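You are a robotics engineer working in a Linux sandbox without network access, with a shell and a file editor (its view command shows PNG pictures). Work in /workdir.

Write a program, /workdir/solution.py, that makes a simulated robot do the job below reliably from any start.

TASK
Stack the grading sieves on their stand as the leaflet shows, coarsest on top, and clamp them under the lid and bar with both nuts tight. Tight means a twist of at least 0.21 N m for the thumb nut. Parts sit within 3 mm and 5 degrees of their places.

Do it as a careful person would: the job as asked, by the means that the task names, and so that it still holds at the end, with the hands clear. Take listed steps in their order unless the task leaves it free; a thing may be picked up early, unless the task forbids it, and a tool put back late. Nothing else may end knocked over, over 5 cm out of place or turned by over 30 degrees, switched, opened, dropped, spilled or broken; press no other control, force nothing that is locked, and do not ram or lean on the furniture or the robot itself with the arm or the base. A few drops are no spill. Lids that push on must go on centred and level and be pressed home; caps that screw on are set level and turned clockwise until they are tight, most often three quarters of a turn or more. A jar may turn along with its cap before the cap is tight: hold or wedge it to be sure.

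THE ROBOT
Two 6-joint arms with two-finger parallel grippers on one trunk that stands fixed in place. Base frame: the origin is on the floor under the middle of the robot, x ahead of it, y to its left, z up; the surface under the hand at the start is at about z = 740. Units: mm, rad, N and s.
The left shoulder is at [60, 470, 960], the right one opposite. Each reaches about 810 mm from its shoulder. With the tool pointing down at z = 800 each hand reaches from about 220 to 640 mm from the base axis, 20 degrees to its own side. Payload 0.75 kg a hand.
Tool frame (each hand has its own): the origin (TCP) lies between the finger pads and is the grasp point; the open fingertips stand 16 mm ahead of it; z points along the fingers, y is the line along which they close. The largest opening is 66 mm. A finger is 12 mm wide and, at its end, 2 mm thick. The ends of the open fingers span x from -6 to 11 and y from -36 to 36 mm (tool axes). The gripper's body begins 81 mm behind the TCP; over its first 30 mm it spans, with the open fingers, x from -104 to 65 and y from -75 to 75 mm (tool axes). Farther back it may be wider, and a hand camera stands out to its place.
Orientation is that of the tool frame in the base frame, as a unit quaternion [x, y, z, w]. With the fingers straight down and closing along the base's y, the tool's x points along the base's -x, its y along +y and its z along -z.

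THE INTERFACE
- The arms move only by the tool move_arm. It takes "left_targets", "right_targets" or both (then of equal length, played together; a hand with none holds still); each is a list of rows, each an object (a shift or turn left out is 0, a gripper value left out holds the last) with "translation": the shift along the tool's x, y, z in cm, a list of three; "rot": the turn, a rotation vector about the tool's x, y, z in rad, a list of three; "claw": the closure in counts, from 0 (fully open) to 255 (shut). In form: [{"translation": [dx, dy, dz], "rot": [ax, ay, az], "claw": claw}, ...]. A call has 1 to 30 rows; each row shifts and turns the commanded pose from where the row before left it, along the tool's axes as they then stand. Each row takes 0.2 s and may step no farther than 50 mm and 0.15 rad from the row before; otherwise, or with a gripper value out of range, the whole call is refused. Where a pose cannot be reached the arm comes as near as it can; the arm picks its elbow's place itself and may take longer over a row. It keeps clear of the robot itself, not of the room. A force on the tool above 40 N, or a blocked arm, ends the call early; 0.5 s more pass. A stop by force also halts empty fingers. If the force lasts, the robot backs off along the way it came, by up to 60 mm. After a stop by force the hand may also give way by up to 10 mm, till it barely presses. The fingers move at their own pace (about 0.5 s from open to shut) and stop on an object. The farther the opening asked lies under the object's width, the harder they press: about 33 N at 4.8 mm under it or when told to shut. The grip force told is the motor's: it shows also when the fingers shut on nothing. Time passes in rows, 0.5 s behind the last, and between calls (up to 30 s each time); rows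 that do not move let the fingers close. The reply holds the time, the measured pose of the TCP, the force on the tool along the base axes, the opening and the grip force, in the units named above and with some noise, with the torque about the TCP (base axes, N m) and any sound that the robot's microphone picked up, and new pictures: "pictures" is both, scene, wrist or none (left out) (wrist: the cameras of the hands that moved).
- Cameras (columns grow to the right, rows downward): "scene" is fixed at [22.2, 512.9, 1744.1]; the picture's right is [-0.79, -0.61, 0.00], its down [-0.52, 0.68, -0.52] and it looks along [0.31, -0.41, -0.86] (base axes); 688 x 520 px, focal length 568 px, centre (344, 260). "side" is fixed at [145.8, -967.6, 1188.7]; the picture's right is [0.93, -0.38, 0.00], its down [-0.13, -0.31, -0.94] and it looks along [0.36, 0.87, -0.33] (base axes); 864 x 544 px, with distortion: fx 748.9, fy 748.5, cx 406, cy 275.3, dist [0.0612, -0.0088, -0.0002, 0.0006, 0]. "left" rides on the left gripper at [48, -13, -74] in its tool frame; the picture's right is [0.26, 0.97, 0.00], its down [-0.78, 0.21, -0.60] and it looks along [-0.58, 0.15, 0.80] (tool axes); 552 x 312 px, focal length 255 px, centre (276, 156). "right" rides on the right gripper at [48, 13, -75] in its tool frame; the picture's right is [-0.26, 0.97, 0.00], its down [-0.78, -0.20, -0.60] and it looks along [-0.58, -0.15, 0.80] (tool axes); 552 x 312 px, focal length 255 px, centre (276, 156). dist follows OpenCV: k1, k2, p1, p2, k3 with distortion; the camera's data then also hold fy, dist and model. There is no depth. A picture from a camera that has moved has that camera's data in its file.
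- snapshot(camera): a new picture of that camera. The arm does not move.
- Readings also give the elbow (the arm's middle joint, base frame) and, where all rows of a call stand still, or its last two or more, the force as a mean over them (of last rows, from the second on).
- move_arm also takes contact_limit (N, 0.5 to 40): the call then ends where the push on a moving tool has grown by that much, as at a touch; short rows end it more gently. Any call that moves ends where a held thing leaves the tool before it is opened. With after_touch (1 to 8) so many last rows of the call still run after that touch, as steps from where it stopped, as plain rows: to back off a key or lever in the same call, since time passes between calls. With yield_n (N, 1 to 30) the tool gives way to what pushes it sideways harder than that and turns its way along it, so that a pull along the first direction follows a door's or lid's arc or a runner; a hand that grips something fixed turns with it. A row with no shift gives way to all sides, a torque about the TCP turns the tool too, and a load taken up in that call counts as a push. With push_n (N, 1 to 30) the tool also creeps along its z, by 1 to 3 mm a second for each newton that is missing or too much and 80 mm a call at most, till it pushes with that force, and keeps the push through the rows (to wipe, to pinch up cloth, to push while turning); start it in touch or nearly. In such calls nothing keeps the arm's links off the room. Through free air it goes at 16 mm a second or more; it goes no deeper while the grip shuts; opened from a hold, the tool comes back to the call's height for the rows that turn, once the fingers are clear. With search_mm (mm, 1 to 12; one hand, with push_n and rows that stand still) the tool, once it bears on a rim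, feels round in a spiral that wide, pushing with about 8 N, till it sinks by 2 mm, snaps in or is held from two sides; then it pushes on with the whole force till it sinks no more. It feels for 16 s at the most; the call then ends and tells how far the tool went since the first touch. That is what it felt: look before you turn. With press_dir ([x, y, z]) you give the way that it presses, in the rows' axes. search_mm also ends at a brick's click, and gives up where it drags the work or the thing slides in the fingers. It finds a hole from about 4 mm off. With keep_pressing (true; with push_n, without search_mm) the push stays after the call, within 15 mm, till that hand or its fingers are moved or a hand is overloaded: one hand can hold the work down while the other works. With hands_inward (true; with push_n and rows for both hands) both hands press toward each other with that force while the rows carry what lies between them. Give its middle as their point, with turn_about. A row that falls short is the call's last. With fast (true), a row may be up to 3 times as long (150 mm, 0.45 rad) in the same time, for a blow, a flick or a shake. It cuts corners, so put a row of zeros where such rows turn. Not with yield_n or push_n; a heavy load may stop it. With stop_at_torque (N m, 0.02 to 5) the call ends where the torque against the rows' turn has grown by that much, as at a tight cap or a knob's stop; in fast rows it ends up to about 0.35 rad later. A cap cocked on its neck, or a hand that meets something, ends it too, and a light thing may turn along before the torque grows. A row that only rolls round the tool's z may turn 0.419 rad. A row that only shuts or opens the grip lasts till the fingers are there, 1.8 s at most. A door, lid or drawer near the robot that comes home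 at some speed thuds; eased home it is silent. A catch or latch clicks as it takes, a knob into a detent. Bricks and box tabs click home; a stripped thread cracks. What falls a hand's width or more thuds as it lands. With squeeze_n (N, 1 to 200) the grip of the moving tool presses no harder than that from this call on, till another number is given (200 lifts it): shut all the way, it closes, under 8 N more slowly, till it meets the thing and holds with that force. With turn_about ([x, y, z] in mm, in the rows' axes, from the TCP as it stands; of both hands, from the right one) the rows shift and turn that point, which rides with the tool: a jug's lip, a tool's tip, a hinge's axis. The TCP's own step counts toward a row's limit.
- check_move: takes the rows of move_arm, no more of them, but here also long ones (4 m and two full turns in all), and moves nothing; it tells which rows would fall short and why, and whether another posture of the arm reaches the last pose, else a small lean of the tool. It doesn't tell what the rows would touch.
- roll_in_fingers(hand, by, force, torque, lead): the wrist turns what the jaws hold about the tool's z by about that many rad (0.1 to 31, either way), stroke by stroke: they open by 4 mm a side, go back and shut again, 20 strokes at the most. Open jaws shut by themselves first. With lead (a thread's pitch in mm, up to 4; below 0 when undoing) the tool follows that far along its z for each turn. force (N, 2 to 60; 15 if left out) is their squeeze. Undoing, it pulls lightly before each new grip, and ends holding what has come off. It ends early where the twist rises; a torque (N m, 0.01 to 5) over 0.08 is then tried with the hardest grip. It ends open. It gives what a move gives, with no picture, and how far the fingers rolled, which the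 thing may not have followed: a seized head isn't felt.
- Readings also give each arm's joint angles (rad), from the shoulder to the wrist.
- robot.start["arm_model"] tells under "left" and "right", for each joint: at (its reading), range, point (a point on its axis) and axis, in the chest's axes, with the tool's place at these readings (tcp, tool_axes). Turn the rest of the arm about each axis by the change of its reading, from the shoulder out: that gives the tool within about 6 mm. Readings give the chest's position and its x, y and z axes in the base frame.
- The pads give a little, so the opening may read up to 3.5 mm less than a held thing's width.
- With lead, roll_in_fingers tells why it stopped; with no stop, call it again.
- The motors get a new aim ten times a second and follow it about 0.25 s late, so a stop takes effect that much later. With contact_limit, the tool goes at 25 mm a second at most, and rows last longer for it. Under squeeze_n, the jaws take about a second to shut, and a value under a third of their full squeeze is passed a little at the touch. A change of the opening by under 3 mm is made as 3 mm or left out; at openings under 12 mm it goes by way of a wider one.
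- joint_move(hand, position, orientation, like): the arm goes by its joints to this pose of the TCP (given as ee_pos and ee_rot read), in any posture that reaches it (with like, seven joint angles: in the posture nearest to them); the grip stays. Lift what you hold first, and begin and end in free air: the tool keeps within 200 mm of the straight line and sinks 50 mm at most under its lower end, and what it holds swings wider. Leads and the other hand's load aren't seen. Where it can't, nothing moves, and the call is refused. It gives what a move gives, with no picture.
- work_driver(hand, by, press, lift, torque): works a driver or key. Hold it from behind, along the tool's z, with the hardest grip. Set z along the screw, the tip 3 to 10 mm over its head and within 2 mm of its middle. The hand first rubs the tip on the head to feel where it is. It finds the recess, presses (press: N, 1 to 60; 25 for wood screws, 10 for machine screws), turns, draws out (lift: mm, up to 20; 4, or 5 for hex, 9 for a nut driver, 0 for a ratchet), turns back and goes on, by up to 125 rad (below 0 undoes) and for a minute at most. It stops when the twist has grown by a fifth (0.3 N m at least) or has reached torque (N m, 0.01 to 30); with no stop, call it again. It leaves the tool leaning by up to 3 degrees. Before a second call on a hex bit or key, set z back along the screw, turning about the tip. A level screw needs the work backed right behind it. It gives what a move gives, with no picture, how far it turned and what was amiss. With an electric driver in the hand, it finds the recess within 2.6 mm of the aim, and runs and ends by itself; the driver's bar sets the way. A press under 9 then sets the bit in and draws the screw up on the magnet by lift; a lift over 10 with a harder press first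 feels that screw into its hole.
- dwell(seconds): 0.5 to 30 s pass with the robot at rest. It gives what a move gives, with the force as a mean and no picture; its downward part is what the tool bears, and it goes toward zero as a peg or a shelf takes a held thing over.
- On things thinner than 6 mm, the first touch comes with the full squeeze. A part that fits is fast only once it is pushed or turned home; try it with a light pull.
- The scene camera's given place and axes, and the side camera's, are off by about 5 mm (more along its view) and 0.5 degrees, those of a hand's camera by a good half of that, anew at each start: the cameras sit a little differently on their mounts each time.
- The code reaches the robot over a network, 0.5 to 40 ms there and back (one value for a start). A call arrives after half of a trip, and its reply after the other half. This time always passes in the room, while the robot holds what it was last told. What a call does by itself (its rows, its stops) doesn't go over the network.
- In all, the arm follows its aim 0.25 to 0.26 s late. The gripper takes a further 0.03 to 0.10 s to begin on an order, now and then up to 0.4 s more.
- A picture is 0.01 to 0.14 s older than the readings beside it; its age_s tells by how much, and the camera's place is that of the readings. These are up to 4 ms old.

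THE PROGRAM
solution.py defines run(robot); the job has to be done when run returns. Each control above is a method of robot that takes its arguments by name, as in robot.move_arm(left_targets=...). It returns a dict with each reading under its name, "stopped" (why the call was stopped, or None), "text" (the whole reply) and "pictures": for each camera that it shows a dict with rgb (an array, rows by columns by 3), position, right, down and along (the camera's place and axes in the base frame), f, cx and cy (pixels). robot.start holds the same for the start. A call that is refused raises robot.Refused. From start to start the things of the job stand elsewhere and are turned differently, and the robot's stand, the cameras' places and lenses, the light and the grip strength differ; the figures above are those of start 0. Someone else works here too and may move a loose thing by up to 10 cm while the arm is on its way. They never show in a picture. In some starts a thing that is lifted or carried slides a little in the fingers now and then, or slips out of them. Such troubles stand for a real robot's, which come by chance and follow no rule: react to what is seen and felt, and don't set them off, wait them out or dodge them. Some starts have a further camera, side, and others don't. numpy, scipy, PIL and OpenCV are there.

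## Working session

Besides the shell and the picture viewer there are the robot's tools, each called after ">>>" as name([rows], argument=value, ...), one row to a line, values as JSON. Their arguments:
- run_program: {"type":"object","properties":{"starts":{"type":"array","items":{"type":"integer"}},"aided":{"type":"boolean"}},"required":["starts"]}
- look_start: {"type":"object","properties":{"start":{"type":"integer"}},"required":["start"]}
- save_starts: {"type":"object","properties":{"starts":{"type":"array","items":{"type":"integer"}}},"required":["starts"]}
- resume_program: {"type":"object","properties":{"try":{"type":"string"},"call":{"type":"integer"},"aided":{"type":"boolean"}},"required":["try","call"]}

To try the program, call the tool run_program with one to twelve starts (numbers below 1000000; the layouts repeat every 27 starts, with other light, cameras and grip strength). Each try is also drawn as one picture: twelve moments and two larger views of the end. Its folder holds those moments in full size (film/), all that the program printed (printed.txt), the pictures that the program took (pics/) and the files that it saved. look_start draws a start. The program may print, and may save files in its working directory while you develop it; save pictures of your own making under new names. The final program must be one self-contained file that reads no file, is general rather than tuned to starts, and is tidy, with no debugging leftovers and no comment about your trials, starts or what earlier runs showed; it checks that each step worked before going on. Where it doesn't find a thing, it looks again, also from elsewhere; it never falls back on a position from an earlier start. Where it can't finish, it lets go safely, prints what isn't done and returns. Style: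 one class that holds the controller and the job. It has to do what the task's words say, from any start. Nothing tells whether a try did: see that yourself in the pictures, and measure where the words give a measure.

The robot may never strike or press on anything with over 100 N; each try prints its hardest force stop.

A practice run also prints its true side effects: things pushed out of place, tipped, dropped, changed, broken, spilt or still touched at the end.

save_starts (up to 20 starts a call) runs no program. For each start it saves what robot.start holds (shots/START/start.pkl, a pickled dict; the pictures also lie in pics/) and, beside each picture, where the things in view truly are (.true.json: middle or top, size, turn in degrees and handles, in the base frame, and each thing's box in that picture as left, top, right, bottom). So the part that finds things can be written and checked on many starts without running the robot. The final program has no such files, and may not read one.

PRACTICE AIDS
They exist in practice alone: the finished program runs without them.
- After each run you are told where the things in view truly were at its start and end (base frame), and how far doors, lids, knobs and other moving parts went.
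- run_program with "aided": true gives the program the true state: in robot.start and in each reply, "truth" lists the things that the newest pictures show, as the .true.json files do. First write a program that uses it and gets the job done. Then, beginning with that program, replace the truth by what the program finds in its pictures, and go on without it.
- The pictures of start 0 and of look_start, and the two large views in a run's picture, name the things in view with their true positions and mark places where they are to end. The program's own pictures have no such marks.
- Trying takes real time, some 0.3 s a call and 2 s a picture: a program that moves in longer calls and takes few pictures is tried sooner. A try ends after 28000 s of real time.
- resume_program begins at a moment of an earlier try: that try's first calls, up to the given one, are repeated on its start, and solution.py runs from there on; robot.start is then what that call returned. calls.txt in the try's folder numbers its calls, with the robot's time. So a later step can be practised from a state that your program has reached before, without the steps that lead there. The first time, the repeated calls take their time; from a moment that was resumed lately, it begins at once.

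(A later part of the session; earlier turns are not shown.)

```bash
cd /workdir; cat src/a_kin.py src/b_shapes.py src/c_motion.py
```

```text
"""Stack the grading sieves on their stand and clamp them under the lid and bar.

Lengths are in mm, angles in rad, and places in the robot's base frame.
"""
from types import SimpleNamespace

import cv2
import numpy as np
from scipy import ndimage
from scipy.spatial.transform import Rotation

UP = np.array([0.0, 0.0, 1.0])
DEG = np.pi / 180

# The arms: six driven joints each, mirrored about the robot's middle.
DRIVEN = [0, 1, 3, 4, 5, 6]
UPPER_ARM = np.array([60.0, 0.0, 300.0])
FOREARM, HAND = 300.0, 199.7
LOWEST = np.array([-2.9, -1.7, 0.35, -2.9, -1.75, -2.95])
HIGHEST = np.array([2.9, 1.18, 2.9, 2.9, 2.12, 2.95])
PLAY = np.array([2, 14, 8, 4, 3, 4]) / 1000         # how far friction keeps each joint behind its aim
SAG = np.array([0, 21, 4, 1.5, 3, -2]) / 1000       # and how far the arm's weight does
FINE = np.array([1, 0, 0, 1, 1, 1])                 # the joints that follow small moves
STILL = {'rot': [0, 0, 0]}


def turn(axis, angle):
    """Rotation matrices about x, y or z (axis 0, 1 or 2) for one angle or many."""
    angle = np.asarray(angle, float)
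    i, j = (axis + 1) % 3, (axis + 2) % 3
    matrix = np.zeros(angle.shape + (3, 3))
    matrix[..., axis, axis] = 1
    matrix[..., i, i] = matrix[..., j, j] = np.cos(angle)
    matrix[..., j, i] = np.sin(angle)
    matrix[..., i, j] = -np.sin(angle)
    return matrix


def from_vector(vector):
    return Rotation.from_rotvec(vector).as_matrix()


def to_vector(matrix):
    return Rotation.from_matrix(matrix).as_rotvec()


def unit(vector):
    return vector / (np.linalg.norm(vector, axis=-1, keepdims=True) + 1e-12)


def heading(vector):
    return np.arctan2(vector[1], vector[0])


def level(angle):
    """The horizontal unit vector with this heading."""
    return np.array([np.cos(angle), np.sin(angle), 0.0])


def wrap(angle, period=2 * np.pi):
    return (angle + period / 2) % period - period / 2


def apart(a, b):
    """Horizontal distance."""
    return np.hypot(a[0] - b[0], a[1] - b[1])


def pointing(yaw, lean=0.0, bank=0.0):
    """Tool axes: fingers down, camera looking along yaw, fingertips swung that way by lean."""
    return turn(2, yaw) @ turn(1, -lean) @ turn(0, bank) @ np.diag([-1.0, 1.0, -1.0])


def links(arm, joints):
    """TCP, tool axes, and a point on and the direction of each joint's axis."""
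    q = np.moveaxis(np.asarray(joints, float), -1, 0)
    frames = [turn(2, arm.sign * q[0])]
    for axis, angle in ((1, q[1]), (1, q[2]), (2, arm.sign * q[3]), (1, q[4]), (2, arm.sign * q[5])):
        frames.append(frames[-1] @ turn(axis, angle))
    elbow = arm.shoulder + frames[1] @ UPPER_ARM
    wrist = elbow + FOREARM * frames[2][..., 2]
    pivots = [arm.shoulder, arm.shoulder, elbow, wrist, wrist, wrist]
    axes = [arm.sign * f[..., 2] if k in (0, 3, 5) else f[..., 1] for k, f in enumerate(frames)]
    return wrist + HAND * frames[5][..., 2], frames[5], pivots, axes


def forward(arm, joints):
    return links(arm, joints)[:2]


def jacobian(arm, joints, point):
    """How a point that rides with the tool shifts and turns with each joint."""
    _, _, pivots, axes = links(arm, joints)
    axes = np.array(axes)
    return np.hstack([np.cross(axes, point - np.array(pivots)), axes]).T


def inverse(arm, place, axes):
    """The elbow-up joint angles for a tool pose, or None where it is out of reach."""
    wrist = place - HAND * axes[:, 2] - arm.shoulder
    upper, crank = np.linalg.norm(UPPER_ARM), np.arctan2(UPPER_ARM[0], UPPER_ARM[2])
    cosine = (wrist @ wrist - upper ** 2 - FOREARM ** 2) / (2 * upper * FOREARM)
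    if abs(cosine) >= 1:
        return None
    bend, waist = np.arccos(cosine), heading(wrist)
    lift = np.arctan2(np.hypot(*wrist[:2]), wrist[2]) - np.arctan2(FOREARM * np.sin(bend), upper + FOREARM * cosine)
    rest = (turn(2, waist) @ turn(1, lift + bend)).T @ axes
    roll = wrap(np.arctan2(rest[1, 2], rest[0, 2]), np.pi)
    rest = turn(2, -roll) @ rest
    pitch, spin = np.arctan2(rest[0, 2], rest[2, 2]), np.arctan2(rest[1, 0], rest[1, 1])
    joints = np.array([arm.sign * waist, lift - crank, bend + crank, arm.sign * roll, pitch, arm.sign * spin])
    return joints if (joints > LOWEST).all() and (joints < HIGHEST).all() else None


def camera_pose(picture):
    u, _, v = np.linalg.svd(np.array([picture['right'], picture['down'], picture['along']]).T)
    return np.array(picture['position'], float), u @ v


def upright(direction):
    """The least turn that makes this direction point straight up."""
    axis = np.cross(direction, UP)
    return from_vector(unit(axis) * np.arctan2(np.linalg.norm(axis), direction[2]))


def tilt(axes):
    return np.arccos(np.clip(axes[2, 2], -1, 1))


# Colours as points in the plane of hue and saturation, after white balance.
PAINTS = {
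    'table': (-0.165, 0.17), 'board': (0.30, 0.20), 'grey': (0.01, 0.01),
    'purple': (-0.01, -0.48), 'blue': (-0.44, -0.41), 'green': (-0.28, 0.46),
    'yellow': (0.53, 0.58), 'orange': (0.71, 0.31), 'red': (0.80, 0.05),
}
LABELS = list(PAINTS)
TABLE_RGB = np.array([0.735, 1.0, 0.80])
SIEVES = ['purple', 'blue', 'green', 'yellow', 'orange', 'red']     # finest to coarsest

# The things, each measured from the middle of its foot.
TABLE, BOARD = 740.0, 748.0
RADIUS, BORE, RIM, LEDGE, SKIRT = 49.1, 46.2, 29.0, 9.7, 7.0
PITCH = RIM - SKIRT
BASE, POST, COLLAR, STUD, STUD_RADIUS = np.array([95.0, 65.0, 20.0]), 72.0, 201.0, 229.0, 3.5
BAR, BAR_LIFT = np.array([88.0, 13.0, 10.0]), 7.0
LID_RADIUS, LID_TOP, KNOB_RADIUS, KNOB_TOP = 50.0, 8.0, 13.5, 25.0
NUT_RADIUS, NUT_TOP, NUT_HEAD = 15.0, 16.0, 10.0
MIDDLE = {'sieve': 18.0, 'pan': 18.0, 'lid': 8.0, 'bar': 8.0, 'nut': 10.0, 'stand': 20.0, 'studs': 215.0}
OPENING = {'sieve': 30.0, 'pan': 30.0, 'lid': 52.0, 'bar': 50.0, 'nut': 55.0}    # of the fingers, to take each
GRIPPED = {'sieve': 0.4, 'pan': 0.4, 'lid': 18.0, 'bar': 18.0, 'nut': 20.0}     # the least opening with each between them
STEP = {'pan': 20.0, 'sieve': PITCH, 'lid': PITCH, 'nut': 17.0}   # from its support's foot to each one's
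DEPTH = {'pan': 4.0, 'sieve': SKIRT, 'lid': SKIRT, 'bar': 28.0, 'nut': 11.0}        # how far each goes into or over it
NUT_REACH = 540.0       # from a shoulder, with the hand upright over a stud
CAUGHT = {'pan': 3.0, 'sieve': 4.0, 'lid': 3.5, 'bar': 4.0, 'nut': 5.5}          # standing higher than this, it has caught
STROKE, TWIST = 5.6, 0.26       # one turn of the wrist on a nut, and the torque (N m) that ends it
PIVOT = 61.0            # pulled by one post, the stand turns about a point this far beyond its middle
LEANS = (0, 10, -10, 20, -20, 30, -30, 42, -42)
# Postures for the first look round: bearing, reach, height, yaw, lean and bank.
SURVEY = [(15, 250, 1040, -30, -10, 0), (12, 420, 1040, -25, -10, 0), (30, 300, 1030, -20, -10, 15),
          (55, 330, 1030, 0, -10, 0), (55, 480, 1030, -80, 0, 15), (45, 480, 1040, 0, -5, -10),
          (35, 520, 1030, -150, 0, 0), (15, 480, 1030, -70, 0, 0), (8, 500, 1030, 90, 0, 0), (10, 330, 1030, 60, -10, -15)]

# The grid of the plan views of the table.
CELL = 3.0
GRID_X, GRID_Y = np.meshgrid(np.arange(150, 1000, CELL), np.arange(-800, 1000, CELL), indexing='ij')


def chroma(rgb):
    red, green, blue = np.moveaxis(rgb, -1, 0)
    return np.stack([red - (green + blue) / 2, 0.866 * (green - blue)], -1) / (rgb.max(-1, keepdims=True) + 2)


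def likeness(rgb, test):
    """How much pixels look like the inner side of an edge of this sort."""
    if test in ('dark', 'light', 'shade'):
        return np.log((rgb.mean(-1) if test == 'shade' else rgb.min(-1)) + 10) * (-1 if test == 'dark' else 1)
    colour = chroma(rgb)
    if test in SIEVES:
        paint = np.array(PAINTS[test])
        along, off = colour @ unit(paint), colour @ unit(paint[::-1] * [1, -1])
        pale = np.clip((along - 2.5 * abs(off)) / 0.2, 0, 1)
        return 0.6 * pale + 0.5 * np.maximum(1 - np.linalg.norm(colour - paint, axis=-1) / 0.5, 0)
    like = np.maximum(1 - np.linalg.norm(colour - PAINTS['grey'], axis=-1) / 0.22, 0)
    return 0.6 * like - np.log(rgb.max(-1) + 10) if test == 'black' else like


def sample(image, pixels):
    """An image's values at any array of (column, row) places."""
    flat = pixels.reshape(-1, 2).astype(np.float32)
    padded = np.resize(flat, (len(flat) // 1000 + 1, 1000, 2))
    values = cv2.remap(image, padded, None, cv2.INTER_LINEAR, borderMode=cv2.BORDER_REPLICATE)
    return values.reshape(-1, *image.shape[2:])[:len(flat)].reshape(pixels.shape[:-1] + image.shape[2:])


def circle(radius, height, middle=(0.0, 0.0), count=72):
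    """An outline is an array of [point, tangent, way out of the surface] rows."""
    out = turn(2, np.arange(count) * 2 * np.pi / count)[..., 0]
    return np.stack([radius * out + [*middle, height], np.cross(UP, out), out], 1)


def lobes():
    """The outline of a thumb nut's top."""
    angles = np.arange(64) * np.pi / 32
    points = (14.75 + 0.65 * np.cos(8 * angles))[:, None] * turn(2, angles)[..., 0] + NUT_TOP * UP
    along = unit(np.roll(points, -1, 0) - np.roll(points, 1, 0))
    return np.stack([points, along, np.cross(along, UP)], 1)


def line(start, end, out, spacing=5):
    start, end = np.array(start, float), np.array(end, float)
    count = max(3, int(np.linalg.norm(end - start) / spacing))
    points = start + np.outer((np.arange(count) + 0.5) / count, end - start)
    return np.stack(np.broadcast_arrays(points, unit(end - start), np.array(out, float)), 1)


def faces(outline, eye):
    return np.einsum('ij,ij->i', outline[:, 2], eye - outline[:, 0]) > 0


def wall(top, drop, eye):
    """The silhouette of an upright wall: its foot where it faces the eye, else its top."""
    outline = top.copy()
    outline[faces(top, eye), 0, 2] -= drop
    return outline


def hollow(top, bottom, eye):
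    """The silhouette of the inside of a round wall, less what its near side hides."""
    top, bottom, radius = top * [[1], [1], [-1]], bottom * [[1], [1], [-1]], np.hypot(*top[0, 0, :2])
    outline = np.where(faces(top, eye)[:, None, None], bottom, top)
    points = outline[:, 0]
    at_rim = points + (eye - points) * ((top[0, 0, 2] - points[:, 2]) / (eye[2] - points[:, 2]))[:, None]
    return outline[np.hypot(*at_rim[:, :2].T) < radius + 0.01]


def rectangle(size, end_spacing=5):
    x, y, z = size
    return np.vstack([line((k * x, -y, z), (k * x, y, z), (k, 0, 0), end_spacing) for k in (1, -1)]
                     + [line((-x, k * y, z), (x, k * y, z), (0, k, 0)) for k in (1, -1)])


def stud(middle, eye):
    """The silhouette of a stud and the collar under it."""
    side = unit(np.cross(UP, eye - [*middle, 0]))
    tip, collar = circle(STUD_RADIUS - 0.5, STUD, middle, 12), circle(8.7, COLLAR, middle, 28)
    flanks = [line(k * STUD_RADIUS * side + [*middle, COLLAR + 7], k * STUD_RADIUS * side + [*middle, STUD - 1], k * side, 2)
              for k in (1, -1)]
    return np.vstack(flanks + [tip[~faces(tip, eye)], wall(collar[abs(collar[:, 2] @ side) > 0.55], 5, eye)])


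def outlines(part, eye):
    """The edges that a part shows to an eye in its own frame, each with the test that finds it."""
    if part.kind in ('sieve', 'pan'):
        inside = hollow(circle(BORE, RIM - 0.3), circle(BORE, LEDGE), eye)
        chamfer = circle(BORE, RIM - 1.3) * [[1], [1], [-1]]
        paint, near = part.name if part.kind == 'sieve' else 'light', inside[:, 0, 2] > LEDGE
        return [(paint, wall(circle(RADIUS, RIM), PITCH - 0.5, eye)), (paint, inside[near]), ('shade', inside[~near]),
                ('shade', chamfer[faces(chamfer, eye)])]
    if part.kind == 'lid':
        return [('light', wall(circle(LID_RADIUS, LID_TOP), 2, eye)),
                ('dark', wall(circle(KNOB_RADIUS, KNOB_TOP, count=36), KNOB_TOP - LID_TOP, eye))]
    if part.kind == 'bar':
        top = rectangle(BAR, 3)
        return [('grey', top[~faces(top, eye)]), ('light', top[faces(top, eye)])] + [
            ('dark', circle(4.2, BAR[2], (x, 0), 10)) for x in (POST, -POST)]
    if part.kind == 'nut':
        return [('black', wall(lobes(), NUT_HEAD, eye)), ('dark', circle(4.3, NUT_TOP, count=24))]
    if part.kind == 'studs':
        return [('grey', stud((x, 0), eye)) for x in (POST, -POST)]
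    return [('grey', wall(rectangle(BASE), BASE[2], eye)),
            ('dark', np.vstack([wall(circle(51.7, BASE[2] + 4), 4, eye), hollow(circle(47.3, BASE[2] + 4), circle(47.3, BASE[2]), eye)]))]


def stencil(kind, yaw):
    """Where a part's own colour lies in a plan view, and where the table shows around it."""
    reach = {'stand': 150, 'bar': 114, 'nut': 36}.get(kind, 78)
    x, y = np.mgrid[-reach:reach + 1:CELL, -reach:reach + 1:CELL]
    along, across = np.abs(x * np.cos(yaw) + y * np.sin(yaw)), np.abs(y * np.cos(yaw) - x * np.sin(yaw))
    if kind in ('stand', 'bar'):
        size = BASE if kind == 'stand' else BAR
        beyond = np.maximum(along - size[0], across - size[1])
    else:
        beyond = np.hypot(x, y) - (NUT_RADIUS if kind == 'nut' else RADIUS)
    if kind == 'sieve':
        return abs(beyond + 1) < 2.5, (beyond < -25) | (abs(beyond - 22) < 5)
    return beyond < -3, abs(beyond - 13) < 5


def finger(width, side):
    """The corners of one finger in the tool frame."""
    corners = np.array([[-7, 0, 17], [7, 0, 17], [-7, 3, 17], [7, 3, 17], [-24, 0, -58], [24, 0, -58],
                        [-25, 24, -45], [25, 24, -45], [-25, 26, -68], [25, 26, -68]], float)
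    return (corners + [0, width / 2, 0]) * [1, side, 1]


def hand_balls(arm, width):
    """Balls (x, y, z, radius) that fill the gripper, the first four of them its fingertips."""
    half = width / 2
    balls = [(0, k * (half + y), z, r) for y, z, r in ((1, 11, 5), (4, -2, 9), (7, -18, 13)) for k in (1, -1)]
    balls += [(j * x, k * (half + 11), z, 15) for x, z in ((8, -36), (11, -58)) for j in (1, -1) for k in (1, -1)]
    balls += [(x, y, -94, 19) for x in (13, -13) for y in (-60, -30, 0, 30, 60)]
    balls += [(-8, 0, -125, 30), (0, 0, -165, 32), (0, 0, -200, 35), (50, 13 * arm.sign, -85, 16)]
    return np.array(balls + [(-60, 0, -120, 23), (-85, 0, -112, 27), (-103, 0, -105, 25)], float)


def part_balls(part):
    """Balls that fill a part, in its own frame."""
    if part.kind == 'nut':
        return np.array([[0, 0, 12, 15.0]])
    if part.kind == 'bar':
        return np.array([[x, 0, 9, 13] for x in np.linspace(-76, 76, 9)])
    radius = 8 if part.kind == 'lid' else 14
    return np.column_stack([circle(RADIUS - radius, radius, count=16)[:, 0], np.full(16, radius)])


def hull(part):
    """Points that enclose a part, in its own frame."""
    if part.kind == 'bar':
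        return np.vstack([rectangle(BAR * [1, 1, k])[:, 0] for k in (0, 1)])
    rings = {'nut': ((8, 0), (NUT_RADIUS, NUT_TOP - NUT_HEAD), (NUT_RADIUS, NUT_TOP)),
             'lid': ((BORE, 0), (LID_RADIUS, LID_TOP), (KNOB_RADIUS, KNOB_TOP))}.get(
        part.kind, ((BORE, 0), (RADIUS, SKIRT), (RADIUS, RIM)))
    return np.vstack([circle(*ring)[:, 0] for ring in rings])


def towed(pivot, path, side):
    """The stand's places and yaws as one post is led along a path (or along many) and the pivot trails it."""
    ways = []
    for post in path:
        ways.append(unit(post - pivot))
        pivot = post - (POST + PIVOT) * ways[-1]
    ways = np.array(ways)
    return path - POST * ways, np.arctan2(side * ways[..., 1], side * ways[..., 0])


def prism(place, top, radius, size=(0, 0), yaw=0.0):
    """An upright obstacle: a rectangle of this half size, widened all round by the radius."""
    return [place[0], place[1], top, radius, size[0], size[1], yaw]


def prism_gap(points, prisms):
    """The level distance from each point to each prism, below zero inside."""
    x, y, _, radius, half_x, half_y, yaw = np.asarray(prisms, float).reshape(-1, 7).T
    dx, dy = points[..., :1] - x, points[..., 1:2] - y
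    along = abs(dx * np.cos(yaw) + dy * np.sin(yaw)) - half_x
    across = abs(dy * np.cos(yaw) - dx * np.sin(yaw)) - half_y
    return np.hypot(np.maximum(along, 0), np.maximum(across, 0)) + np.minimum(np.maximum(along, across), 0) - radius


def footprint(part):
    yaw = heading(part.axes[:, 0])
    if part.kind in ('stand', 'bar'):
        size = BASE if part.kind == 'stand' else BAR
        return prism(part.place, part.place[2] + size[2], 0, size, yaw)
    radius, height = (NUT_RADIUS, NUT_TOP) if part.kind == 'nut' else (RADIUS, RIM)
    return prism(part.place, part.place[2] + height + radius * np.sin(tilt(part.axes)), radius + 1)


def at_cells(image, points):
    """A plan view's values under these points."""
    rows = np.clip(np.rint((points[..., 0] - GRID_X[0, 0]) / CELL), 0, image.shape[0] - 1).astype(int)
    columns = np.clip(np.rint((points[..., 1] - GRID_Y[0, 0]) / CELL), 0, image.shape[1] - 1).astype(int)
    return image[rows, columns]


def rectangles(mask, least_area):
    """The smallest rectangles round a mask's large patches, largest first, as prisms."""
    patches, count = ndimage.label(mask)
    areas = np.bincount(patches.ravel())[1:] * CELL ** 2
    found = []
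    for index in np.argsort(-areas)[:(areas > least_area).sum()]:
        cells = patches == index + 1
        middle, size, angle = cv2.minAreaRect(np.float32([GRID_X[cells], GRID_Y[cells]]).T.copy())
        found.append(prism(middle, 0, 0, np.array(size) / 2 + CELL / 2, angle * DEG))
    return found


class SieveStacker:
    """Sees the table, moves the arms and does the job. A step that fails raises RuntimeError."""

    def __init__(self, robot):
        self.robot, self.now = robot, robot.start
        self.arms = [self.new_arm('left', -1), self.new_arm('right', 1)]
        self.stand = self.new_part('stand', 'stand')
        self.layers = [self.new_part('pan', 'pan')] + [self.new_part('sieve', name) for name in SIEVES]
        self.layers += [self.new_part('lid', 'lid'), self.new_part('bar', 'bar')]
        self.nuts = [self.new_part('nut', name) for name in ('first nut', 'second nut')]
        self.parts = self.layers + self.nuts
        self.held = None            # the part in a hand and its pose in that tool's frame
        self.active = self.arms[0]  # the arm whose turn it is
        self.observer = None        # the arm whose camera last measured the stack
        self.room = None            # the table, the boards and what stands on them
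        self.gains, self.sightings = {}, []

    def new_arm(self, name, sign):
        arm = SimpleNamespace(name=name, sign=sign, shoulder=np.array([60.0, -470.0 * sign, 960.0]),
                              error=np.zeros(12), sense=np.zeros(6), offset=None, parked=False)
        arm.aim, arm.sent = self.reading(arm), self.read_pose(arm)
        tcp, tool = forward(arm, arm.aim)
        eye, axes = camera_pose(self.now['pictures'][name])
        arm.mount = tool.T @ (eye - tcp), tool.T @ axes
        return arm

    @staticmethod
    def new_part(kind, name):
        return SimpleNamespace(kind=kind, name=name, place=None, axes=np.eye(3), mark=None,
                               lost=False, seated=False, side=0, tight=False)

    # ----- readings -----

    def reading(self, arm):
        return np.array(self.now[arm.name + '_joint angles'])[DRIVEN]

    def read_pose(self, arm):
        return np.array(self.now[arm.name + '_ee_pos']), Rotation.from_quat(self.now[arm.name + '_ee_rot']).as_matrix()

    def opening(self, arm):
        return self.now[arm.name + '_width']

    def joints(self, arm):
        """The joint angles with their zero errors taken out."""
        return self.reading(arm) + arm.error[:6]

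    def pose(self, arm):
        return forward(arm, self.joints(arm))

    # ----- moving -----

    def send(self, arm, rows, **options):
        """Play rows on one arm; False if they were cut short."""
        for first in range(0, len(rows), 30):
            self.now = self.robot.move_arm(**{arm.name + '_targets': rows[first:first + 30]}, **options)
            if self.now['stopped']:
                arm.aim, arm.sent, arm.sense = self.reading(arm), self.read_pose(arm), np.zeros(6)
                if self.held and 'left the tool' in self.now['stopped']:
                    self.lose()
                return False
        return True

    def drive(self, arm, aims, step=40.0, **options):
        """Command a run of joint angles, as rows no longer than step."""
        rows = []
        for aim in aims:
            places, axes = forward(arm, np.linspace(arm.aim, aim, 13))
            shift = np.linalg.norm(np.diff(places, axis=0), axis=1).max()
            swing = np.linalg.norm(to_vector(axes[:-1].transpose(0, 2, 1) @ axes[1:]), axis=1).max()
            count = int(12 * max(shift / step, swing / 0.135)) + 1
            for place, tool in zip(*forward(arm, np.linspace(arm.aim, aim, count + 1)[1:])):
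                rows.append({'translation': list(arm.sent[1].T @ (place - arm.sent[0]) / 10),
                             'rot': list(to_vector(arm.sent[1].T @ tool))})
                arm.sent = place, tool
            arm.aim = aim
        return self.send(arm, rows, **options)

    @staticmethod
    def load(arm, joints):
        """How much each joint's sag and friction grow with the arm's reach."""
        return np.array([1, apart(links(arm, joints)[2][3], arm.shoulder) / 500, 1, 1, 1, 1])

    def move(self, arm, path, step=40.0, **options):
        """Go through true joint angles, aiming each joint ahead by its sag and friction."""
        aims, last = [], self.joints(arm)
        for joints in path:
            sense = np.where(abs(joints - last) > 0.003, np.sign(joints - last), arm.sense)
            if (sense != arm.sense).any():
                aims.append(last - arm.error[:6] + (sense * PLAY - SAG) * self.load(arm, last))
            aims.append(joints - arm.error[:6] + (sense * PLAY - SAG) * self.load(arm, joints))
            arm.sense, last = sense, joints
        arm.parked = False
        return self.drive(arm, aims, step, **options)

    def slide(self, arm, place, axes, step=15.0, **options):
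        """Go to a pose in a straight line."""
        start, tool = self.pose(arm)
        swing = to_vector(axes @ tool.T)
        shares = np.linspace(0, 1, int(np.linalg.norm(place - start) / 30) + 2)[1:]
        path = [inverse(arm, start + share * (place - start), from_vector(share * swing) @ tool) for share in shares]
        if any(joints is None for joints in path):
            raise RuntimeError(f'the {arm.name} arm cannot reach that far')
        return self.move(arm, path, step, **options)

    def nudge(self, arm, change, **options):
        """Turn joints by small angles, taking up the play of those that reverse."""
        sense = np.where(change != 0, np.sign(change), arm.sense)
        play = 0.7 * (sense - arm.sense) * PLAY * self.load(arm, arm.aim)
        arm.sense = sense
        return self.drive(arm, [arm.aim + change + play], 15.0, **options)

    def settle(self, arm, place, axes, across=1.0, height=2.0, point=np.zeros(3), yaw=0.03, tries=6):
        """Bring a point of the tool to its place within these limits, moving as few of the sticky joints as will do."""
        weights = np.array([1 / across, 1 / across, 1 / height, 50, 50, 1.4 / yaw])
        for _ in range(tries):
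            tcp, tool = self.pose(arm)
            miss = np.r_[place + axes @ point - tcp - tool @ point, to_vector(axes @ tool.T)] * weights
            if np.hypot(*miss[:2]) < 1 and abs(miss[2]) < 1 and abs(miss[3:]).max() < 1.4:
                return True
            rows = jacobian(arm, self.joints(arm), tcp + tool @ point) * weights[:, None]
            choices = []
            for choice in range(1, 64):
                used = rows * (choice >> np.arange(6) & 1)
                change = np.linalg.solve(used.T @ used + np.eye(6), used.T @ miss)
                jitter = used * np.array([2, 3, 3, 3, 3, 2]) / 1000
                choices.append((((used @ change - miss) ** 2).sum() + (jitter ** 2).sum(), change))
            if not self.nudge(arm, min(choices, key=lambda choice: choice[0])[1]):
                break
        return False

    def fine_moves(self, arm):
        """The joint changes that shift the held part by 1 mm along x, y and z; the level ones by the finer joints alone."""
        rows = jacobian(arm, self.joints(arm), self.held_pose().place)
        fine = np.linalg.pinv(rows * np.c_[[1, 1, 0.3, 30, 30, 150]] * FINE)
        return np.array([fine[:, 0] * FINE, fine[:, 1] * FINE, np.linalg.pinv(rows)[:, 2]])

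    def sway(self, arm, shift):
        """Move the held part sideways by a few millimetres at most."""
        self.nudge(arm, unit(shift) * min(np.linalg.norm(shift), 4) @ self.fine_moves(arm))

    def spiral(self, arm, inner, outer, sink):
        """Lead the held part twice round a level spiral, while it sinks a little."""
        shares = np.linspace(0, 1, 25)[:, None]
        ring = (inner + shares * (outer - inner)) * turn(2, 4 * np.pi * shares[:, 0])[..., 0] - sink * shares * UP
        path = (ring - ring[0]) @ self.fine_moves(arm)
        senses = np.where(FINE, np.sign(np.diff(path, axis=0)), arm.sense)
        aims = arm.aim + path[1:] + 0.7 * (senses - arm.sense) * PLAY
        arm.sense = senses[-1]
        self.drive(arm, aims)

    def roll(self, arm, angle, pace, **options):
        """Turn the tool about its own axis, clockwise as seen from the wrist; False if it was stopped."""
        count, aim = int(abs(angle) / pace) + 1, arm.aim
        arm.aim, arm.sent = aim + [0, 0, 0, 0, 0, arm.sign * angle], (arm.sent[0], arm.sent[1] @ turn(2, angle))
        if self.send(arm, [{'rot': [0, 0, angle / count]}] * count, **options):
            return True
        self.drive(arm, [np.r_[aim[:5], arm.aim[5]]])
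        return False

    def set_fingers(self, arm, width):
        """Open the fingers to about this width, or shut them; gives the opening that results."""
        self.send(arm, [{'claw': int(np.clip(255 * (1 - width / 66), 0, 255))}, STILL])
        return self.opening(arm)

    def look(self, arm):
        self.send(arm, [STILL], pictures='wrist')
        return self.develop(self.now, arm.name)

    def overlook(self):
        return self.develop(self.robot.snapshot(camera='scene'), 'scene')

    @staticmethod
    def posture(arm, bearing, reach, height, yaw=0, lean=0, bank=0):
        """Joint angles for a pose told from the shoulder, its angles in degrees toward the robot's middle."""
        place = arm.shoulder * [1, 1, 0] + reach * level(arm.sign * bearing * DEG) + height * UP
        return inverse(arm, place, pointing(arm.sign * (bearing + yaw) * DEG, lean * DEG, arm.sign * bank * DEG))

    def park(self, arm):
        if not arm.parked:
            self.travel(arm, self.posture(arm, 15, 250, 1040))
            arm.parked = True

    def take_turn(self, arm):
        """Get the other arm out of the way, and make sure of this one's commanded pose while it is in free air."""
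        for other in self.arms:
            if other is not arm:
                self.park(other)
        self.active = arm
        if arm.parked:
            self.now = self.robot.joint_move(hand=arm.name, position=list(arm.sent[0]), like=list(np.insert(arm.aim, 2, 0)),
                                             orientation=list(Rotation.from_matrix(arm.sent[1]).as_quat()))
            arm.parked = False
```

```bash
cd /workdir; cat src/d_vision.py
```

```text
    # ----- pictures -----

    def develop(self, reply, camera):
        """Turn a camera's picture into a view: balanced colours, colour labels and the fingers' mask."""
        picture = reply['pictures'][camera]
        rgb = cv2.GaussianBlur(picture['rgb'].astype(np.float32), (0, 0), 0.6)
        rgb *= self.white_balance(camera, rgb)
        view = SimpleNamespace(rgb=rgb, chroma=chroma(rgb), focal=picture['f'], arm=None,
                               centre=np.array([picture['cx'], picture['cy']]) - 0.5,
                               free=np.pad(np.ones(np.array(rgb.shape[:2]) - 6, np.uint8), 3))
        smooth = cv2.GaussianBlur(view.chroma, (0, 0), 0.5)
        view.label = np.linalg.norm(smooth[..., None, :] - np.float32(list(PAINTS.values())), axis=-1).argmin(-1)
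        view.eye, view.axes = camera_pose(picture)
        for arm in self.arms:
            if arm.name == camera:
                view.arm, view.joints, view.width = arm, self.reading(arm), self.opening(arm)
                self.aim_view(view)
                self.mask_fingers(view)
        return view

    def white_balance(self, camera, rgb):
        """The gains that give the table top its known colour, kept as a running median for each camera."""
        pixels = rgb[::3, ::3].reshape(-1, 3)
        pixels = pixels[(pixels[:, 1] > 45) & (pixels[:, 1] < 230)]
        ratios = pixels / pixels[:, 1:2]
        ratios = ratios[(ratios[:, 0] < 0.87) & (ratios[:, 2] < 0.93)]
        mode, near = TABLE_RGB, []
        for reach in (0.14, 0.1, 0.06, 0.06):
            near = ratios[np.linalg.norm(ratios - mode, axis=1) < reach]
            mode = np.median(near, 0) if len(near) else mode
        gains = self.gains.setdefault(camera, [])
        if len(near) > 300:
            gains.append(TABLE_RGB / mode)
        return np.float32(np.median(gains, 0) if gains else np.ones(3))

    def aim_view(self, view):
        """Place a hand's view by the present calibration."""
        arm = view.arm
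        view.tcp, view.tool = forward(arm, view.joints + arm.error[:6])
        view.eye = view.tcp + view.tool @ (arm.mount[0] + arm.error[6:9])
        view.axes = view.tool @ from_vector(arm.error[9:]) @ arm.mount[1]

    def mask_fingers(self, view):
        covered = np.zeros_like(view.free)
        for side in (1, -1):
            corners = finger(view.width, side)
            points = (corners[:, None] + np.linspace(0, 1, 25)[:, None, None, None] * (corners - corners[:, None]))
            pixels, depth = self.project(view, view.tcp + points.reshape(-1, 3) @ view.tool.T)
            cv2.fillConvexPoly(covered, cv2.convexHull(np.int32(pixels[depth > 8])), 1)
        dark = (view.label == LABELS.index('grey')) | (view.rgb.max(-1) < 45)
        view.free &= 1 - cv2.dilate(cv2.dilate(covered, np.ones((15, 15))) & dark | cv2.erode(covered, np.ones((15, 15))),
                                    np.ones((5, 5)))

    @staticmethod
    def project(view, points):
        seen = (points - view.eye) @ view.axes
        return seen[..., :2] / np.maximum(seen[..., 2:], 1) * view.focal + view.centre, seen[..., 2]

    def visible(self, view, points):
        pixels, depth = self.project(view, points)
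        return (depth > 20) & (sample(view.free, np.clip(pixels, -5, 5000)) > 0)

    # ----- finding things in plan views -----

    def plan_view(self, views, height, paints):
        """The share of each group of paints at each cell of a level plane, and how well the cell was seen."""
        points = np.dstack([GRID_X, GRID_Y, np.full(GRID_X.shape, height)]).astype(np.float32)
        shares, seen = np.zeros((len(paints),) + GRID_X.shape, np.float32), np.zeros(GRID_X.shape, np.float32)
        for view in views:
            pixels, depth = self.project(view, points)
            pixels = np.clip(pixels, -5, 5000).astype(np.float32)
            label = cv2.remap(np.uint8(view.label + 1) * view.free, pixels, None, cv2.INTER_NEAREST)
            steep = (view.eye[2] - height) / np.linalg.norm(points - view.eye, axis=-1)
            weight = np.where((label > 0) & (depth > 20) & (steep > 0.45), steep ** 6, 0)
            seen += weight
            for share, group in zip(shares, paints):
                share += weight * np.isin(label, [LABELS.index(paint) + 1 for paint in group])
        return shares / np.maximum(seen, 1e-6), seen

    def candidates(self, part, views, near=None, reach=130):
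        """The likeliest poses of a part that lies on the table, best first."""
        paint = part.name if part.kind == 'sieve' else 'grey'
        height = (TABLE + BOARD) / 2 + (MIDDLE[part.kind] if part.kind != 'bar' else 18)
        (own, bare), seen = self.plan_view(views, height, [[paint], ['table', 'board']])
        seen = np.float32(seen > 0)
        if part.kind == 'sieve':
            own, bare = cv2.dilate(own, np.ones((3, 3))) * seen, (1 - own) * seen
        yaws = np.arange(0, 180, 6) * DEG if part.kind in ('stand', 'bar') else [0.0]
        scores = []
        for yaw in yaws:
            score = 1
            for image, kernel in zip((own, bare), stencil(part.kind, yaw)):
                kernel = np.float32(kernel / kernel.sum())
                score = score * cv2.filter2D(image, -1, kernel) / (0.7 * cv2.filter2D(seen, -1, kernel) + 0.3)
            scores.append(score)
        best, which = np.max(scores, 0), np.argmax(scores, 0)
        if near is not None:
            best[np.hypot(GRID_X - near[0], GRID_Y - near[1]) > reach] = 0
        found = []
        while len(found) < 5 and best.max() > 0.3:
            cell = np.unravel_index(best.argmax(), best.shape)
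            place = np.array([GRID_X[cell], GRID_Y[cell], 0.0])
            place[2] = self.surface(place) + (BAR_LIFT if part.kind == 'bar' else 0)
            found.append(SimpleNamespace(place=place, axes=turn(2, yaws[which[cell]]), score=float(best[cell])))
            best[np.hypot(GRID_X - place[0], GRID_Y - place[1]) < (25 if part.kind == 'nut' else 70)] = 0
        return found

    # ----- fitting outlines -----

    def edges(self, view, part, place, axes, window):
        """Edges across the part's outline within so many pixels: how good, how far off, and how a move shifts them."""
        steps = np.arange(-window - 2, window + 2.1, 0.5)
        scores, misses, rows, total = [], [], [], 0
        for test, outline in outlines(part, axes.T @ (view.eye - place)):
            total += len(outline)
            outline = outline @ axes.T
            outline = outline[self.visible(view, place + outline[:, 0])] if len(outline) else outline
            if not len(outline):
                continue
            points = place + outline[:, 0]
            pixels, depth = self.project(view, points)
            along = self.project(view, points + (0.4 if part.kind == 'nut' else 1.0) * outline[:, 1])[0] - pixels
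            normals = unit(along[:, ::-1] * [1, -1])
            normals *= np.sign(((self.project(view, points + 0.1 * outline[:, 2])[0] - pixels) * normals).sum(1))[:, None]
            across = pixels[:, None] + steps[:, None] * normals[:, None]
            rgb = np.median([sample(view.rgb, across + k * along[:, None]) for k in (-1.8, -0.9, 0, 0.9, 1.8)], 0)
            change = np.linalg.norm(rgb[:, 2:] - rgb[:, :-2], axis=2)
            before, peak, after = change[:, 2:-4], change[:, 3:-3], change[:, 4:-2]
            like = likeness(rgb, test)
            drop = like[:, :-8] - like[:, 8:]
            found = (peak >= before) & (peak >= after) & (drop > 0.1) & (sample(view.free, across)[:, 4:-4] > 0)
            scores.append(found * np.sqrt(peak) * np.minimum(drop, 0.8))
            misses.append(steps[4:-4] + 0.25 * (before - after) / np.minimum(before - 2 * peak + after, -1e-6))
            lever = np.column_stack([normals * view.focal, -((pixels - view.centre) * normals).sum(1)])
            lever = lever / depth[:, None] @ view.axes.T
            rows.append(np.hstack([lever, np.cross(outline[:, 0] - MIDDLE[part.kind] * axes[:, 2], lever)]))
        if sum(map(len, rows)) < 12:
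            return None
        return SimpleNamespace(score=np.vstack(scores), miss=np.vstack(misses), rows=np.vstack(rows), steps=steps[4:-4], total=total)

    @staticmethod
    def likeliest_move(edges, spread):
        """The move of a part, out of many tried, that lays most of its outline on edges."""
        random = np.random.default_rng(0)
        score = edges.score / (0.6 * edges.score.max(1, keepdims=True) + 0.6)
        moves, scatter = np.zeros((1, 6)), 1.3
        for blur in np.geomspace(max(edges.steps[-1] / 6, 1.2), 0.8, 4):
            moves = moves[random.integers(len(moves), size=1500)] + scatter * random.normal(size=(1500, 6))
            field = (score[:, None] * np.exp(-0.5 * ((edges.steps[:, None] - edges.steps) / blur) ** 2)).max(2)
            index = np.rint(2 * (edges.rows @ spread @ moves.T - edges.steps[0])).astype(int) + 1
            value = np.take_along_axis(np.pad(field, ((0, 0), (1, 1))), index.clip(0, len(edges.steps) + 1), 1).sum(0)
            moves, scatter = moves[np.argsort(0.4 * (moves ** 2).sum(1) - value)[:25]], scatter * 0.42
        return spread @ moves[0]

    def fit(self, view, part, guess, spread):
        """Fit a part's outline to a view. spread: the shifts and turns from the guess that are still likely."""
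        spread, offset = np.diag(spread) if np.ndim(spread) == 1 else spread, MIDDLE[part.kind] * UP
        prior = np.linalg.inv(spread @ spread.T)
        middle, axes, moved = guess.place + guess.axes @ offset, guess.axes, np.zeros(6)
        widest = np.clip(3 * abs(spread[:3]).max() * view.focal / np.linalg.norm(middle - view.eye), 5, 32)
        for stage, window in enumerate((widest, widest / 2 + 2, 3.0, 2.5)):
            edges = self.edges(view, part, middle - axes @ offset, axes, window)
            if edges is None or edges.score.any(1).sum() < 12:
                return None
            if stage < 2:
                step = self.likeliest_move(edges, spread / (1 + stage))
            else:
                found = edges.score.any(1)
                pick = (edges.score * np.exp(-0.5 * (edges.steps / window) ** 2))[found].argmax(1)
                miss, rows = edges.miss[found, pick], edges.rows[found]
                step, scale = np.zeros(6), window * 0.3
                for _ in range(6):
                    weight = 1 / (1 + ((miss - rows @ step) / scale) ** 2) ** 2 / scale ** 2
                    information = rows.T @ (rows * weight[:, None]) + prior
                    step = np.linalg.solve(information, rows.T @ (weight * miss) - prior @ moved)
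            middle, axes, moved = middle + step[:3], from_vector(step[3:]) @ axes, moved + step
        good = (abs(miss - rows @ step) < 1.0).sum()
        return SimpleNamespace(place=middle - axes @ offset, axes=axes, middle=middle, doubt=np.linalg.inv(information),
                               match=good / len(found), share=good / edges.total, view=view)

    # ----- calibration -----

    def remember(self, part, fit):
        """Keep where a hand's camera saw a resting part, as evidence for the calibration."""
        view = fit.view
        ray = view.axes.T @ (fit.middle - view.eye)
        doubt = view.axes.T @ fit.doubt[:3, :3] @ view.axes * 2 + np.outer(ray, ray) * 0.008 ** 2
        doubt += np.eye(3) * (0.5 ** 2 + ray @ ray * 0.002 ** 2)
        self.sightings.append(SimpleNamespace(view=SimpleNamespace(arm=view.arm, joints=view.joints), ray=ray,
                                              whiten=np.linalg.cholesky(np.linalg.inv(doubt)).T, mark=part.mark))

    def calibrate(self):
        """Find the joints' zero errors and the cameras' seats that make all the sightings agree."""
        marks = list({id(s.mark): s.mark for s in self.sightings}.values())
        column = {id(mark): 24 + 3 * k for k, mark in enumerate(marks)}
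        spread = np.tile(np.r_[np.array([1.5, 1.5, 2, 3, 3, 3]) * DEG, [2.0] * 3, [0.3 * DEG] * 3], 2)
        for softness in (30, 10, 4, 2.5, 2.5):
            size = 24 + 3 * len(marks)
            normal, right = np.zeros((size, size)), np.zeros(size)
            normal[:24, :24] = np.diag(spread ** -2)
            right[:24] = -np.concatenate([arm.error for arm in self.arms]) * spread ** -2
            for mark in marks:
                k = column[id(mark)]
                sure = np.array([100.0, 100.0, mark.doubt]) ** -2
                sure[2] /= 1 + ((mark.height - mark.point[2]) / mark.doubt / softness) ** 2
                normal[k:k + 3, k:k + 3] += np.diag(sure)
                right[k + 2] += sure[2] * (mark.height - mark.point[2])
            for sighting in self.sightings:
                view, arm, point = sighting.view, sighting.view.arm, sighting.mark.point
                self.aim_view(view)
                whiten = sighting.whiten @ view.axes.T
                miss = whiten @ (point - view.eye - view.axes @ sighting.ray)
                rows = whiten @ np.hstack([jacobian(arm, view.joints + arm.error[:6], point)[:3], view.tool,
                                           np.cross(view.tool.T, point - view.eye).T, -np.eye(3)])
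                weight = 1 / (1 + miss @ miss / softness ** 2)
                index = np.r_[12 * self.arms.index(arm) + np.arange(12), column[id(sighting.mark)] + np.arange(3)]
                normal[np.ix_(index, index)] += weight * rows.T @ rows
                right[index] += weight * rows.T @ miss
                sighting.miss = np.linalg.norm(miss)
            step = np.linalg.solve(normal, right)
            for k, arm in enumerate(self.arms):
                arm.error = arm.error + step[12 * k:12 * k + 12]
            for mark in marks:
                mark.point = mark.point + step[column[id(mark)]:][:3]
        self.doubt = np.sqrt(np.diag(np.linalg.inv(normal))[:24])

    # ----- knowing where things are -----

    def sight(self, view, part, guess, spread=(5, 5, 4, 0.08, 0.08, 0.06), least=0.3):
        """A fit that is good enough to trust, with at least this share of the outline seen, or None."""
        spins = turn(2, np.array([0, 15, 30] if part.kind == 'nut' else [0]) * DEG)
        fits = [self.fit(view, part, SimpleNamespace(place=guess.place, axes=guess.axes @ spin), spread) for spin in spins]
        fit = max(filter(None, fits), key=lambda fit: fit.share, default=None)
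        if fit is None or fit.match < 0.4 or fit.share < least:
            return None
        if part.kind not in ('bar', 'stand', 'studs'):
            fit.axes = from_vector(np.cross(guess.axes[:, 2], fit.axes[:, 2])) @ guess.axes
        if part.kind in ('pan', 'lid') and least >= 0.3:
            knob, disc = (np.median(sample(view.rgb, self.project(view, fit.place + ring[:, 0] @ fit.axes.T)[0]))
                          for ring in (circle(8, KNOB_TOP - 3), circle(32, LID_TOP)))
            if (knob < 0.55 * disc) != (part.kind == 'lid'):
                return None
        return fit

    def sight_lying(self, view, part, guess, least=0.2):
        """A fit of a resting part: lying flat, unless it clearly does not."""
        flat = SimpleNamespace(place=guess.place, axes=upright(guess.axes[:, 2]) @ guess.axes)
        if not self.on_stand(guess.place):
            flat.place = guess.place * [1, 1, 0] + (self.surface(guess.place) + (BAR_LIFT if part.kind == 'bar' else 0)) * UP
        fits = [self.sight(view, part, flat, (5, 5, 2, 0.004, 0.004, 0.1), least=least),
                self.sight(view, part, guess, (5, 5, 4, 0.15, 0.15, 0.1), least=least)]
        return max(filter(None, fits), key=lambda fit: fit.share * (1.12 if fit is fits[0] else 1), default=None)

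    def locate(self, part, views, near=None):
        """Search the views for a part that lies on the table; True if it was found."""
        best, most = [], 0.0
        for guess in self.candidates(part, views, near):
            others = [footprint(other) for other in self.things() if other is not part]
            if part.kind == 'nut' and prism_gap(guess.place, others).min(initial=99) < 4:
                continue
            spread = (6, 6, 4, 0.1, 0.1, 0.08) if part.kind != 'stand' else (6, 6, 2, 0.01, 0.01, 0.08)
            fits = [fit for fit in (self.sight(view, part, guess, spread) for view in views) if fit]
            evidence = guess.score * max((fit.share * fit.match for fit in fits), default=0)
            if evidence > most:
                best, most = fits, evidence
        if best:
            self.accept(part, best, anew=True)
        return bool(best)

    def accept(self, part, fits, anew=False):
        """Take a part's pose from its surest fit, and let the hands' fits count toward the calibration."""
        fit = min(fits, key=lambda fit: np.trace(fit.doubt[:3, :3]) + (0 if fit.view.arm else 100))
        if anew or part.mark is None or apart(fit.middle, part.mark.point) > 8:
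            part.mark = SimpleNamespace(point=fit.middle, height=fit.middle[2], doubt=50.0)
        part.place, part.axes = fit.place, fit.axes
        self.rest_mark(part)
        for fit in fits:
            if fit.view.arm:
                self.remember(part, fit)

    def rest_mark(self, part):
        """Tell the calibration how high a part must lie, where that is known."""
        reach = {'nut': NUT_RADIUS, 'bar': 0, 'stand': 0}.get(part.kind, RADIUS - 3)
        low, high = self.surface(part.place, -0.3 * reach), self.surface(part.place, reach)
        rest = (low + high) / 2 + (BAR_LIFT if part.kind == 'bar' else 0)
        if abs(part.place[2] - rest) < 12:
            part.mark.height = rest + MIDDLE[part.kind]
            part.mark.doubt = 1.0 if low == high and self.room else 4.0

    def sweep(self, arm):
        """Views of the table from all over an arm's side."""
        self.take_turn(arm)
        views = []
        for pose in SURVEY:
            self.travel(arm, self.posture(arm, *pose))
            views.append(self.look(arm))
        return views

    def survey(self):
        """Calibrate the arms on the sieves, then find everything and map the room."""
        for arm in self.arms:
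            place, axes = self.pose(arm)
            self.move(arm, [inverse(arm, place + max(1035 - place[2], 0) * UP, axes), self.posture(arm, 15, 250, 1040)])
            arm.parked = True
        views = [view for arm in self.arms for view in self.sweep(arm)]
        self.understand(views, [self.overlook()])

    def understand(self, views, fixed):
        for part in self.layers[1:7]:
            fits = [self.sight(view, part, guess, (8, 8, 12, 0.08, 0.08, 0.01)) for view in views
                    if (view.label == LABELS.index(part.name)).sum() > 150 for guess in self.candidates(part, [view])[:1]]
            fits = [fit for fit in fits if fit]
            if fits:
                point = np.median([fit.middle for fit in fits], 0)
                part.mark = SimpleNamespace(point=point, height=BOARD - 1 + MIDDLE['sieve'], doubt=3.0)
                for fit in fits:
                    self.remember(part, fit)
        for _ in range(2):
            self.calibrate()
            self.sightings = []
            for view in views:
                self.aim_view(view)
            for part in [self.stand] + self.parts:
                part.place = None
            for part in [self.stand] + self.parts:
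                self.locate(part, views) or self.locate(part, fixed)
            self.map_room(views + fixed)
        self.calibrate()
        for part in self.things():
            part.place = part.mark.point - MIDDLE[part.kind] * part.axes[:, 2]
```

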